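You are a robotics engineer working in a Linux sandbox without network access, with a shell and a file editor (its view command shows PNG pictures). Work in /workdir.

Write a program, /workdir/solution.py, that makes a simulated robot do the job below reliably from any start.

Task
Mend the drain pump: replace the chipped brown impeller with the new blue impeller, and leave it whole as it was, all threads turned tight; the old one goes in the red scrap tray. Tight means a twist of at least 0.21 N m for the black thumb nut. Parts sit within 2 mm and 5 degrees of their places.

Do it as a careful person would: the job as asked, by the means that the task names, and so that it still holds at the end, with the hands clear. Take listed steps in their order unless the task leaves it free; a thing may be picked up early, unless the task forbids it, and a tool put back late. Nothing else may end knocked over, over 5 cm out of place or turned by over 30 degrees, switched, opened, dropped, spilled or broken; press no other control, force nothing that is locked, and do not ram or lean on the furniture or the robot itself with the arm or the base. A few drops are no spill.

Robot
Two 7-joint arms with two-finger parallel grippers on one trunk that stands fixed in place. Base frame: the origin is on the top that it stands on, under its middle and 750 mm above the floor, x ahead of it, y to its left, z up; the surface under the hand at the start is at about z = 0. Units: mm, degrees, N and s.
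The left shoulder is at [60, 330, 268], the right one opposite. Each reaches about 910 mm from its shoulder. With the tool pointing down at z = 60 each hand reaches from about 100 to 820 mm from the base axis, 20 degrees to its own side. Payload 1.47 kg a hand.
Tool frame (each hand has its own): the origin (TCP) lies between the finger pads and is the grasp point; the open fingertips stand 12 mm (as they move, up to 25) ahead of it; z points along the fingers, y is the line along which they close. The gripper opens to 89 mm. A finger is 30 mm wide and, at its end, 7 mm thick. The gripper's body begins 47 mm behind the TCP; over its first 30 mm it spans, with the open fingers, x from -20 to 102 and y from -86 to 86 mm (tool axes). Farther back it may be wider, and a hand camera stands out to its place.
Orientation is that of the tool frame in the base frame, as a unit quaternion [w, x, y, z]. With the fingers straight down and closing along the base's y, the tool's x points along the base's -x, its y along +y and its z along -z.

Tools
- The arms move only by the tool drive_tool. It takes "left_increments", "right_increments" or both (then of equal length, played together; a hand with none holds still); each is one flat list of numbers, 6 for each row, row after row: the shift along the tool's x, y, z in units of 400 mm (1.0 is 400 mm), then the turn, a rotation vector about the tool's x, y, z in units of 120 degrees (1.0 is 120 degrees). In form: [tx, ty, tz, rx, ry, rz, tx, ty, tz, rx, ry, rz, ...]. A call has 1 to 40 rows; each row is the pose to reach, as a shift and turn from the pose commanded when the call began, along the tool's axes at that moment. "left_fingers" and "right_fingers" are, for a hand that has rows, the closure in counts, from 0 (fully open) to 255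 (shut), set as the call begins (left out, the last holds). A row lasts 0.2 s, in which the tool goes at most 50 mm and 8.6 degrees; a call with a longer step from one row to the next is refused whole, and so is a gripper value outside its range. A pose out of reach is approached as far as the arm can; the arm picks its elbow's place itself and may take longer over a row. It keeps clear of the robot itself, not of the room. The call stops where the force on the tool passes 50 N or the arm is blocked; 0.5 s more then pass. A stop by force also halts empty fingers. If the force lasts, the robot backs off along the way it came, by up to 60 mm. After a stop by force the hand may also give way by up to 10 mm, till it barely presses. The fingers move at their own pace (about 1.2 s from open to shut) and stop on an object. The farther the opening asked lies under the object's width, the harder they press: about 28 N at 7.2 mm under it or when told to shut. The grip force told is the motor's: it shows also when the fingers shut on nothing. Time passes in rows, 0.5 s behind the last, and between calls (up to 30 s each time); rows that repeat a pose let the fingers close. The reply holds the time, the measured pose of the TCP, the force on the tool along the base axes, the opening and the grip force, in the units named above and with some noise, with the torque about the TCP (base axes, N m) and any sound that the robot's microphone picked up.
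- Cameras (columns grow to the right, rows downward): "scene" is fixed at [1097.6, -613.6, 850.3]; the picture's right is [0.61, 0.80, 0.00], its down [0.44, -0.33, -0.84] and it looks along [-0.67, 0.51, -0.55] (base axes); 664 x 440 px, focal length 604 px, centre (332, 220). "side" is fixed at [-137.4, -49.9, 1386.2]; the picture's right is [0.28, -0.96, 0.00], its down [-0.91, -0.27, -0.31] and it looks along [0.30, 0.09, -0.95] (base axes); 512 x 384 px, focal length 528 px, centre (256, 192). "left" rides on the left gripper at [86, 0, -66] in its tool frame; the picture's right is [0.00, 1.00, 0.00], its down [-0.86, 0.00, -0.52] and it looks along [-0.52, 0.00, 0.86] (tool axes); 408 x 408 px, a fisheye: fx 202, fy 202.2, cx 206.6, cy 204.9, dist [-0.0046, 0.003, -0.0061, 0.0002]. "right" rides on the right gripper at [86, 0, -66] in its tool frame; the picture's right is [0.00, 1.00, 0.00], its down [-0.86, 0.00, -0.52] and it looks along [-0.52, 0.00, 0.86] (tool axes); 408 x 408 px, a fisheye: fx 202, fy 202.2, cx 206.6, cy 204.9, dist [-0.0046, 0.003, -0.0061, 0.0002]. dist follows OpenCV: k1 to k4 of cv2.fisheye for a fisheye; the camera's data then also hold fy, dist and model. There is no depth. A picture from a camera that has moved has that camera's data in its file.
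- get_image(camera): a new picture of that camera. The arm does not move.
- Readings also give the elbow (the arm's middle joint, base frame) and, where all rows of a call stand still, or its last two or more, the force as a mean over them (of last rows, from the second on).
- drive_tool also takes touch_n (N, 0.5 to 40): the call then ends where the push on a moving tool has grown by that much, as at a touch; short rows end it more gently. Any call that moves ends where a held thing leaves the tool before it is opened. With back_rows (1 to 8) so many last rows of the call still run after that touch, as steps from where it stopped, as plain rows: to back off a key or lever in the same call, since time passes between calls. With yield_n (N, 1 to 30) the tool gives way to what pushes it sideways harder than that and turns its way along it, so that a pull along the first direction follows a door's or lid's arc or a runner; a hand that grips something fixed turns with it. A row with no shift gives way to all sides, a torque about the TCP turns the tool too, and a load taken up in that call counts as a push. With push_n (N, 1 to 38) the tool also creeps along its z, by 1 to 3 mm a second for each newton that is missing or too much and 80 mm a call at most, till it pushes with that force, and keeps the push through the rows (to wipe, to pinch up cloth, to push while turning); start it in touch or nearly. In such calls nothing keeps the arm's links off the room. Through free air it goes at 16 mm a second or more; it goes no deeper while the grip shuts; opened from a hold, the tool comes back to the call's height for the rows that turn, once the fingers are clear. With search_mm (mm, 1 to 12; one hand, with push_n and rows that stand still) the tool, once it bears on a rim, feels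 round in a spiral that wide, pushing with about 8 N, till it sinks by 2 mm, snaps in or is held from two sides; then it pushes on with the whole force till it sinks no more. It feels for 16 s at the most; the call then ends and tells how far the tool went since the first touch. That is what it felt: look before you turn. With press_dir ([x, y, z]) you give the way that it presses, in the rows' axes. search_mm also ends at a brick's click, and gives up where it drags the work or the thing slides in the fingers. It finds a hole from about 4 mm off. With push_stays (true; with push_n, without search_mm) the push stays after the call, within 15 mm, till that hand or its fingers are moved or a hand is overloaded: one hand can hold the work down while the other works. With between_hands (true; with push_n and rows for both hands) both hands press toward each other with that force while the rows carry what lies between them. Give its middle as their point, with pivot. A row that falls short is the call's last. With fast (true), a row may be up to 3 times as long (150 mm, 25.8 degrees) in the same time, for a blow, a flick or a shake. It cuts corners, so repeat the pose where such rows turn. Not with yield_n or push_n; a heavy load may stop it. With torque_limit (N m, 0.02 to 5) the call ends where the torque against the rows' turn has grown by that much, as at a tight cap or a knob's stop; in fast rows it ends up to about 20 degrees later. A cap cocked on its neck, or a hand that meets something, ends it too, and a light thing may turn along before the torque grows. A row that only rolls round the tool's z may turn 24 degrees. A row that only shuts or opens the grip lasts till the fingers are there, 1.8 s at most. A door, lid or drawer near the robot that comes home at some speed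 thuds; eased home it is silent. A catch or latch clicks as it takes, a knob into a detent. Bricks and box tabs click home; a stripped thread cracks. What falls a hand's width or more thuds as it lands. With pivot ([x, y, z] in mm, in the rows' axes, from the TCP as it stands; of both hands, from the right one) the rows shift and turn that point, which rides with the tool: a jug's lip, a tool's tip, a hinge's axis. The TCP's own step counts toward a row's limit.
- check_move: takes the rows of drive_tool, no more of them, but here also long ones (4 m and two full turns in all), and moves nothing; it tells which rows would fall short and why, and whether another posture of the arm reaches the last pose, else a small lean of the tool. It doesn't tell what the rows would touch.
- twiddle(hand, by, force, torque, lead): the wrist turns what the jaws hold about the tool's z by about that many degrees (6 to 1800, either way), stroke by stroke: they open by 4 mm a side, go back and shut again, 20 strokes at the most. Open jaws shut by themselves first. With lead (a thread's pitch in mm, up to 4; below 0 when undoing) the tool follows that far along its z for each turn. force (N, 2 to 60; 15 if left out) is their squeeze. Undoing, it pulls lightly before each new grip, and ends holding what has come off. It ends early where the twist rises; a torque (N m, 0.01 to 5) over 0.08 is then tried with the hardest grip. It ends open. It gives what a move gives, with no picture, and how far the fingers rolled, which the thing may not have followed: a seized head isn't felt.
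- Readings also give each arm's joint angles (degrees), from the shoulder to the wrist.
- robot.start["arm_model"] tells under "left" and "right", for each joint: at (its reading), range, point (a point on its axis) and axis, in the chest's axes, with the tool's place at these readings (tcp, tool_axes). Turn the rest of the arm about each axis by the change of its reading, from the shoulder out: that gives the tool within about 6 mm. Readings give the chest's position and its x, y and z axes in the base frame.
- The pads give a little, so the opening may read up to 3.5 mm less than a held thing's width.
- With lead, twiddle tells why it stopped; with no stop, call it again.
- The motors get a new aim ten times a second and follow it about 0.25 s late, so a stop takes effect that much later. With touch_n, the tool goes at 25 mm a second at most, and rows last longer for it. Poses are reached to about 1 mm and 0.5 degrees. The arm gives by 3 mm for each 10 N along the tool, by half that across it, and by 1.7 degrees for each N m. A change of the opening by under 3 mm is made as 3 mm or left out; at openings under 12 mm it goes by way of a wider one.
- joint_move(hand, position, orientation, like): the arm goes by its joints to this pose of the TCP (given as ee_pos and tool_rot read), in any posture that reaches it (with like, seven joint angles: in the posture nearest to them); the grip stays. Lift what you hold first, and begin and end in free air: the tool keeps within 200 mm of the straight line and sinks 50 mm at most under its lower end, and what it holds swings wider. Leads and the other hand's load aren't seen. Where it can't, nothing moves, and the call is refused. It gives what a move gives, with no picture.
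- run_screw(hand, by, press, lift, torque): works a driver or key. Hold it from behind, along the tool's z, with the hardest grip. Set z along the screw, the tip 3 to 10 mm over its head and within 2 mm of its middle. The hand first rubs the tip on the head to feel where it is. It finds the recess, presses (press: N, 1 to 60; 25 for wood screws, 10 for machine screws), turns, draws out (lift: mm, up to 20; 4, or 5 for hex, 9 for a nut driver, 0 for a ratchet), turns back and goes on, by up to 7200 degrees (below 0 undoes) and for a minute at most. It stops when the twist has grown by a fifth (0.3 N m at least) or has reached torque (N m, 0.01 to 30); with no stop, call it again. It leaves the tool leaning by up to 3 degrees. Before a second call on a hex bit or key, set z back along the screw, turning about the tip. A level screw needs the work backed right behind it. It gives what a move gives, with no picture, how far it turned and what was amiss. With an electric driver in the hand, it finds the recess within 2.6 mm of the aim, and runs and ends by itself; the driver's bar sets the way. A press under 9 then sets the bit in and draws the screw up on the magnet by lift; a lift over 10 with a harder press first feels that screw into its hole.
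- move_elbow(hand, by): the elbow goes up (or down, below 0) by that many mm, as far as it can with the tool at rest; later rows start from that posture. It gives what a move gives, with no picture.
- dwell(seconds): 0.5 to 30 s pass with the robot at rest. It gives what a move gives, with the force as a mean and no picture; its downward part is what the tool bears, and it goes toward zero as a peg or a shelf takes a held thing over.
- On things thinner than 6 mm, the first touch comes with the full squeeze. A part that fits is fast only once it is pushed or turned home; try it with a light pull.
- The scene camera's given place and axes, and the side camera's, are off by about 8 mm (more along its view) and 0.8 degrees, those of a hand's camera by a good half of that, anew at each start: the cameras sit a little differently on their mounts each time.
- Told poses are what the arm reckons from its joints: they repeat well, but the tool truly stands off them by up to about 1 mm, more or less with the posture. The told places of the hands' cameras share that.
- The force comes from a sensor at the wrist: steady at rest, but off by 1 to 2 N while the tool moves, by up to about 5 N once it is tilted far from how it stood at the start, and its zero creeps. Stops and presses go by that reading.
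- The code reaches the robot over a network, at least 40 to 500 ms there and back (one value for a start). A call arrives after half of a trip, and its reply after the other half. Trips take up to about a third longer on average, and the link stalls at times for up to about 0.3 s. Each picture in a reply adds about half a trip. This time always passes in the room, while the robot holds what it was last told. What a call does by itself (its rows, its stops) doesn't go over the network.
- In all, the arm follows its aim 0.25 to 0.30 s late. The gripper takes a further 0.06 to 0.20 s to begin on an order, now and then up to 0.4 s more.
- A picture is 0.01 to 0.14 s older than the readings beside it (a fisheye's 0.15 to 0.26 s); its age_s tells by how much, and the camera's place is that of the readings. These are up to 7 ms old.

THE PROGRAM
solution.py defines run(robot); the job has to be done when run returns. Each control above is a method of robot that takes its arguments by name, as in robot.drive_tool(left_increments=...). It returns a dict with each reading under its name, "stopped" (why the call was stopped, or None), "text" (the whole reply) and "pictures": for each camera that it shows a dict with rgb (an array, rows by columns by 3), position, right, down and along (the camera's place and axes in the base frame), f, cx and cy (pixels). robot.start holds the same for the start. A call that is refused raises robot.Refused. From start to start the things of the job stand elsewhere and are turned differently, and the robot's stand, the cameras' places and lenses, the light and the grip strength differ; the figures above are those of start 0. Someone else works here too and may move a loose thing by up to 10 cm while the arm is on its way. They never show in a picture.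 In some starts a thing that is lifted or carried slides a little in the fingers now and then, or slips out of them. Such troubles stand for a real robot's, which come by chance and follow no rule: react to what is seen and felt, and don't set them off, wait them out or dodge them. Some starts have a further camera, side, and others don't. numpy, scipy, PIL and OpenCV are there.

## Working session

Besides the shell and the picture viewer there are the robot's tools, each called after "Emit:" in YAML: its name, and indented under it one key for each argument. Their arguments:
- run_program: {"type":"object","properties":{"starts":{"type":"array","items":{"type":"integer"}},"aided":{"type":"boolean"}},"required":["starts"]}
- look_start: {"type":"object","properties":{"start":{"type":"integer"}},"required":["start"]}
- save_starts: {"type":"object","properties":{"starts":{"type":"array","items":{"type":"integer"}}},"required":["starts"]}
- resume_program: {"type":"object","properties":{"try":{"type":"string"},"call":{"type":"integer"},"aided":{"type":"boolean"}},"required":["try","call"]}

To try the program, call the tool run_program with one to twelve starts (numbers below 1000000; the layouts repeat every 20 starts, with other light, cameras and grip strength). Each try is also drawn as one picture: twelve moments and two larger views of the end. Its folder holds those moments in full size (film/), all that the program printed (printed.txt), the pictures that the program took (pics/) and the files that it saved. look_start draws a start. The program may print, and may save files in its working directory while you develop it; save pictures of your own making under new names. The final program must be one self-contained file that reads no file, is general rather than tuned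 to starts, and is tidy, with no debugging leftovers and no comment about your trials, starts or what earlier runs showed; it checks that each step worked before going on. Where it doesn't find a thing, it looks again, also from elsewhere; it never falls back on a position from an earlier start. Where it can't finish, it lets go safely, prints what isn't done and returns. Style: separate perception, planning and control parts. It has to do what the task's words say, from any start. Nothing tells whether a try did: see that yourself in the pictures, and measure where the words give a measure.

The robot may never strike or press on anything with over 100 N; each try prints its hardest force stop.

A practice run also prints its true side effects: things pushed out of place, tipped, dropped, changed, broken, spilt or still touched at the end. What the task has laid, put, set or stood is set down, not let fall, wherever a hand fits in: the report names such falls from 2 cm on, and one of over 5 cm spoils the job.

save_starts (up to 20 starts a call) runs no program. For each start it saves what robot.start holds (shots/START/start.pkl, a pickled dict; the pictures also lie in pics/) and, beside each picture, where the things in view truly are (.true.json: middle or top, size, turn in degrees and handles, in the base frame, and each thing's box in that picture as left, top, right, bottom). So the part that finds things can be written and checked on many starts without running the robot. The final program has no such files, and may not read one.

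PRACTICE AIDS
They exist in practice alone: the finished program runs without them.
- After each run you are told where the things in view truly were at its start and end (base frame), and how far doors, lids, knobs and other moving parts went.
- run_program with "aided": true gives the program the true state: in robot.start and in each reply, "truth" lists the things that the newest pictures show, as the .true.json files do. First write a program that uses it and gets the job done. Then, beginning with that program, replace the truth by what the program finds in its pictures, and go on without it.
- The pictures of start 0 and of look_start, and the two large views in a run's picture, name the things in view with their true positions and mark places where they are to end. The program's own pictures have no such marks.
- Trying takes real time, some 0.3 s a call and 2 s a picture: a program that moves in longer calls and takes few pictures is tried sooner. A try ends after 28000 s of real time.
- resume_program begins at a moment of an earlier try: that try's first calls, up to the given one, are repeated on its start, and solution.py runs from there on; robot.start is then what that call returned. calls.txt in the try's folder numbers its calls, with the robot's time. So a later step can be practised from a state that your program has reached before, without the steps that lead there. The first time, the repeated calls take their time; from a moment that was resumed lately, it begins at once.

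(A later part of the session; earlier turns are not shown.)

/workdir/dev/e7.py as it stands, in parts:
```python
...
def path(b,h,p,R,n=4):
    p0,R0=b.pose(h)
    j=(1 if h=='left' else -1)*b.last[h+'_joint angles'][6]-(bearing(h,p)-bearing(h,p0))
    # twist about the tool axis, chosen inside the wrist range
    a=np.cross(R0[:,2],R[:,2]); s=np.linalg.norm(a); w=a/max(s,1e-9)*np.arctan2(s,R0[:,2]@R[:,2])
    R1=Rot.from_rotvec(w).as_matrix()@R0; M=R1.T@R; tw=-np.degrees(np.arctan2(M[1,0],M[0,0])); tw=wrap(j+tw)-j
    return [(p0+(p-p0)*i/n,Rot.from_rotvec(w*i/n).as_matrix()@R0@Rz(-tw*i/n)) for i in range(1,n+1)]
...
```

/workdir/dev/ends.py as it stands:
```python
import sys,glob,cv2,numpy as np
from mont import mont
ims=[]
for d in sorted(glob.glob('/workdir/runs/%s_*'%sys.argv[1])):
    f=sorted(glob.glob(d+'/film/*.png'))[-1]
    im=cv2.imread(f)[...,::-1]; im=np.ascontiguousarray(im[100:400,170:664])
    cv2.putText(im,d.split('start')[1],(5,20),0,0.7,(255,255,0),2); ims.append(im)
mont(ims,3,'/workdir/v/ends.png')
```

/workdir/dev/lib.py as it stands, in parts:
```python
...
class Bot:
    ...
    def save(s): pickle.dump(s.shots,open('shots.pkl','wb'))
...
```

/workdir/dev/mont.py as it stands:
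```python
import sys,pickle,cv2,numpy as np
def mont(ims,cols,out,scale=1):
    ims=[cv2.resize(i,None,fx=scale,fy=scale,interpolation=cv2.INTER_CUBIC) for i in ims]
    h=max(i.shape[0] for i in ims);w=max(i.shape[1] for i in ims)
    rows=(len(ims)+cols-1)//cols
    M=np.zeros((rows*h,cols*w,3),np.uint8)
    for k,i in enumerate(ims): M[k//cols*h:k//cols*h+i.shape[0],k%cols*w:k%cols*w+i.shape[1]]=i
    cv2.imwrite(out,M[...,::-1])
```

```bash
cd /workdir; cmp solution.py solution_031_final.py && echo "solution.py is the version that was tried"; grep -c -E "open\(|pickle|truth|dev wrapper" solution.py; cat runs/031_start*/printed.txt | sort | uniq -c; (cd dev; python3 ends.py 031)
python3 - <<'E'
from PIL import Image, ImageDraw
import glob,os
fs=[f for f in sorted(glob.glob('/workdir/runs/031_start186/pics/*_left.png')) if int(os.path.basename(f)[:3])>=190]
fs=fs[:18]+fs[-2:]
W,cols=326,5
im=Image.new('RGB',(W*cols,W*((len(fs)+cols-1)//cols)))
for i,f in enumerate(fs):
    p=Image.open(f).convert('RGB').resize((W,W),Image.LANCZOS)
    ImageDraw.Draw(p).text((4,4),os.path.basename(f)[:3],fill=(255,255,0))
    im.paste(p,(i%cols*W,i//cols*W))
im.save('/workdir/v/m186.png')
E
```

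```text
solution.py is the version that was tried
0
     12 The pump is mended.
```

View /workdir/v/m186.png

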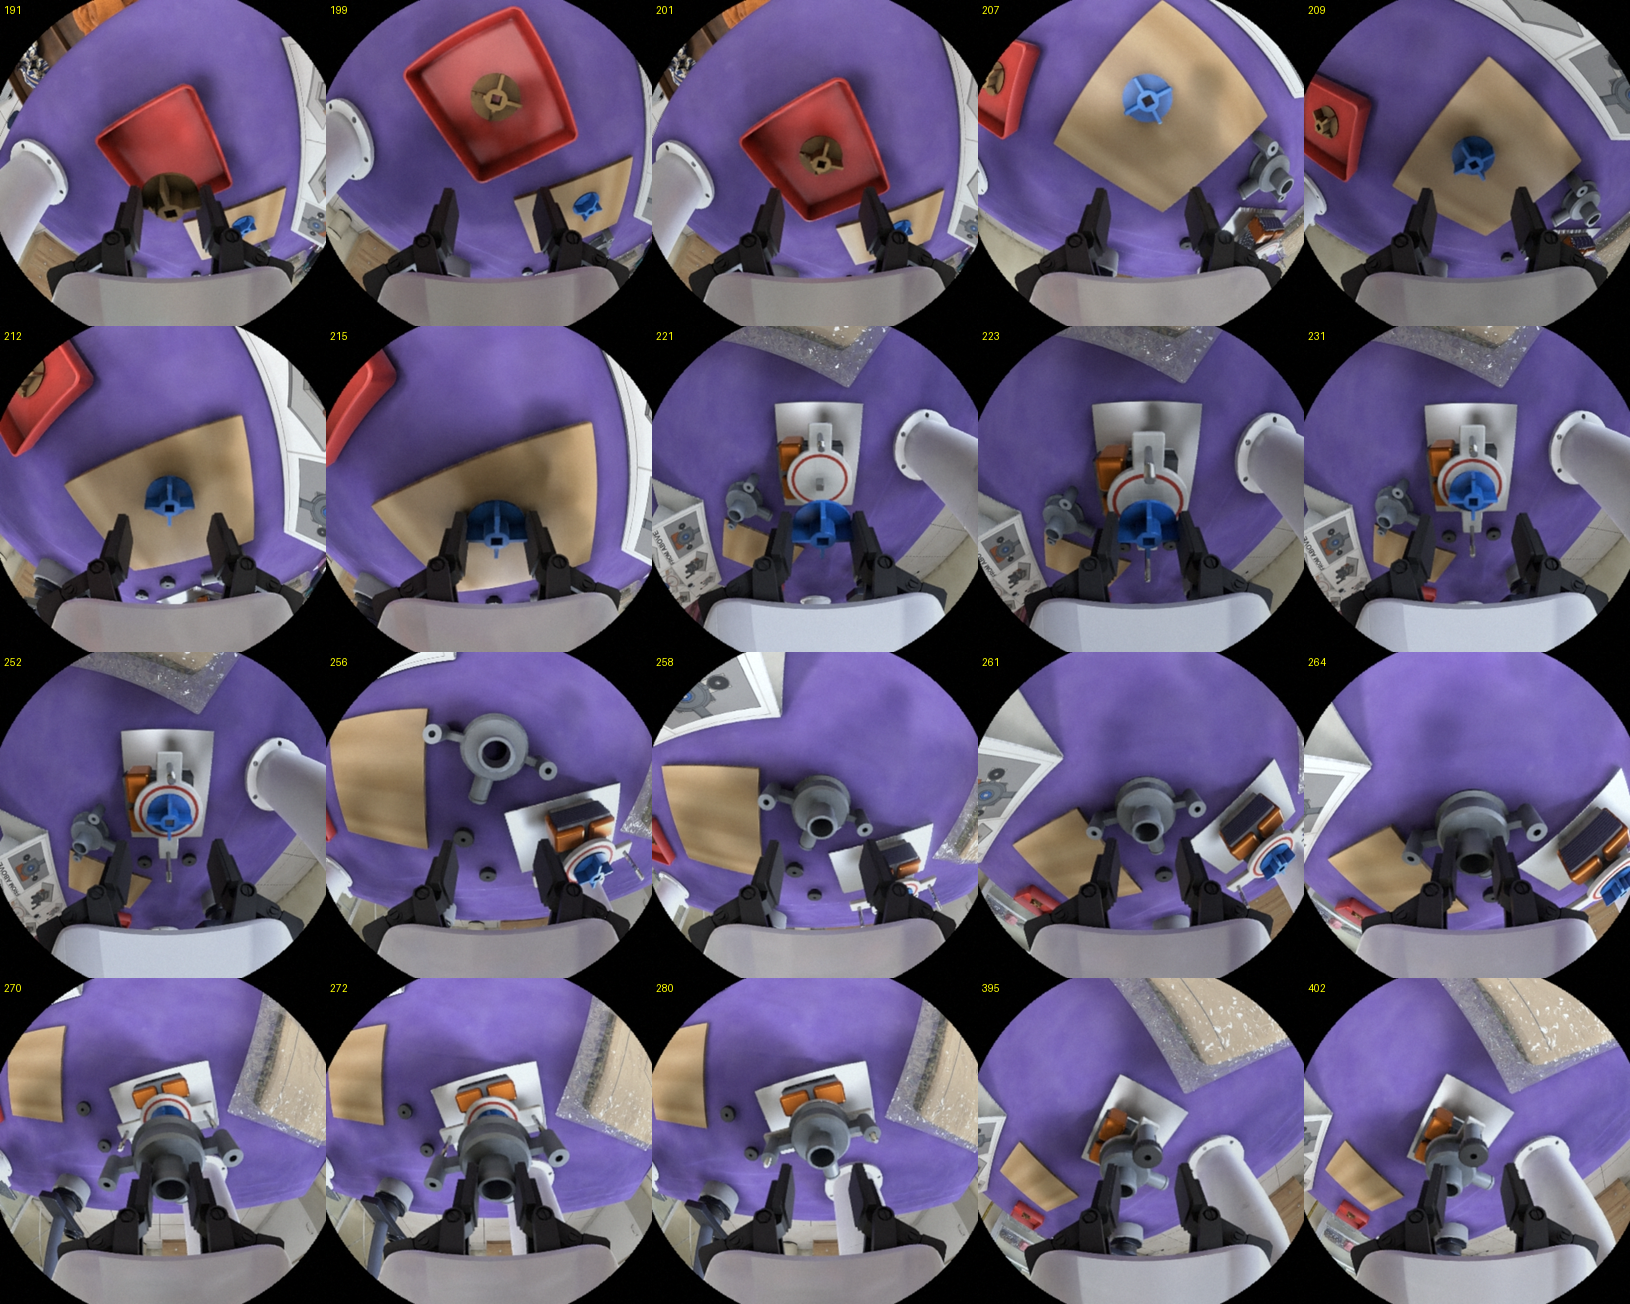

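View /workdir/v/ends.png

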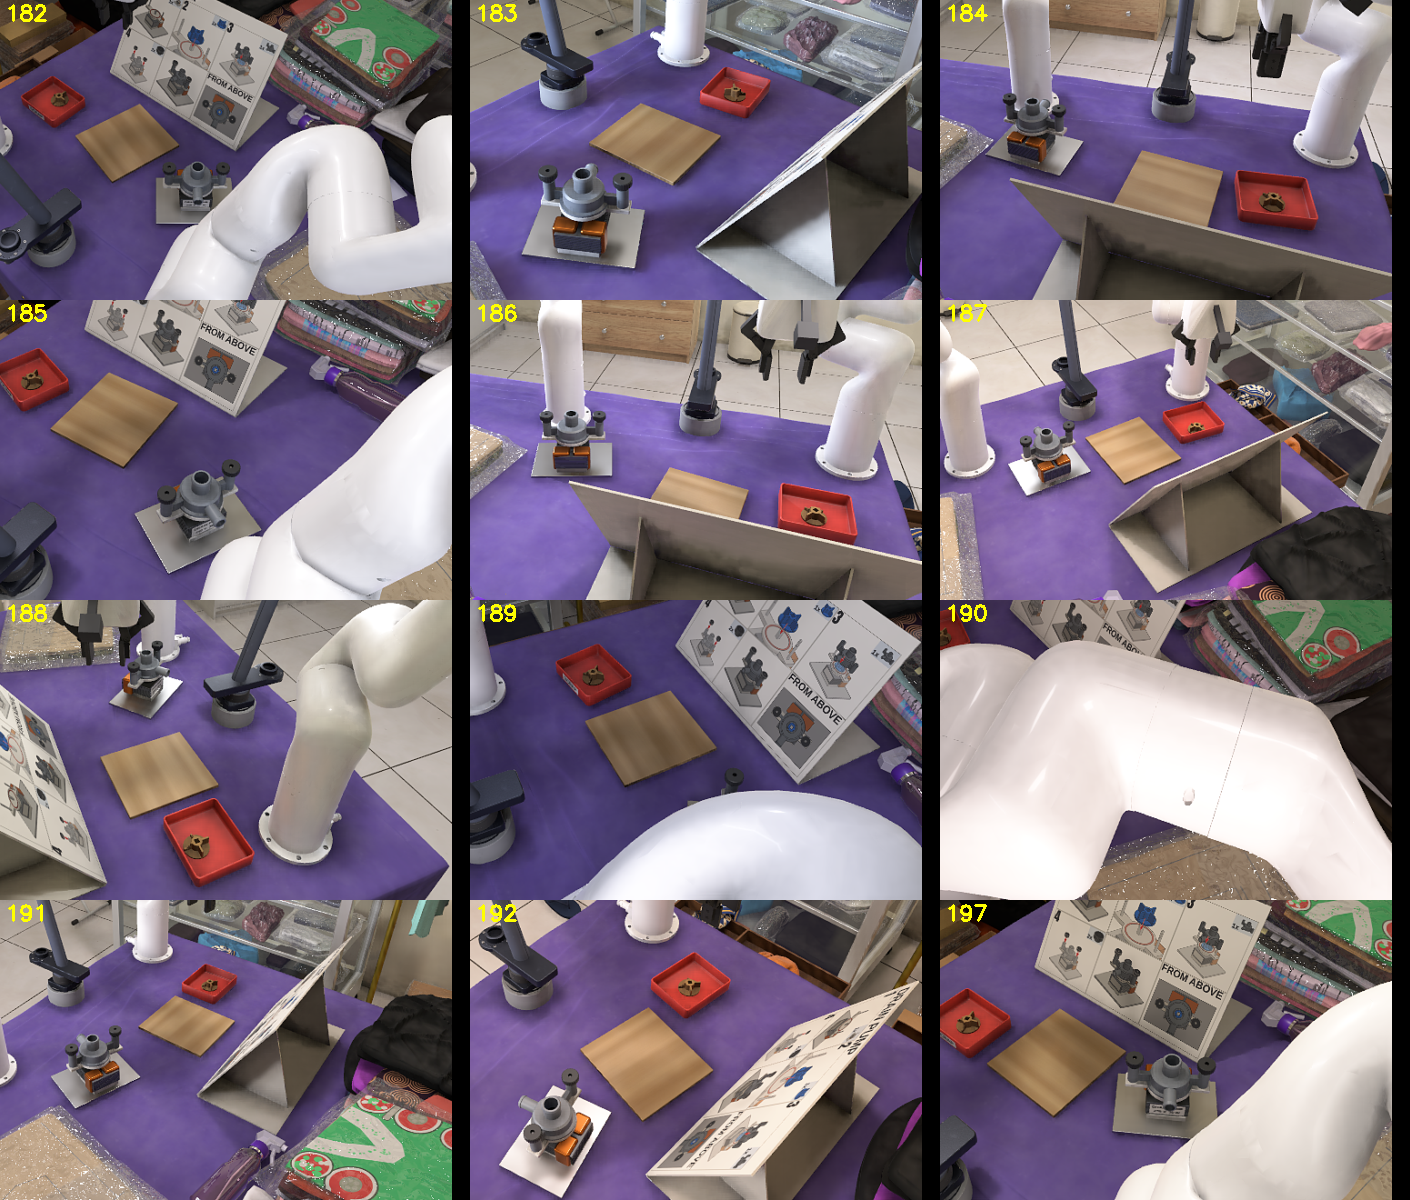

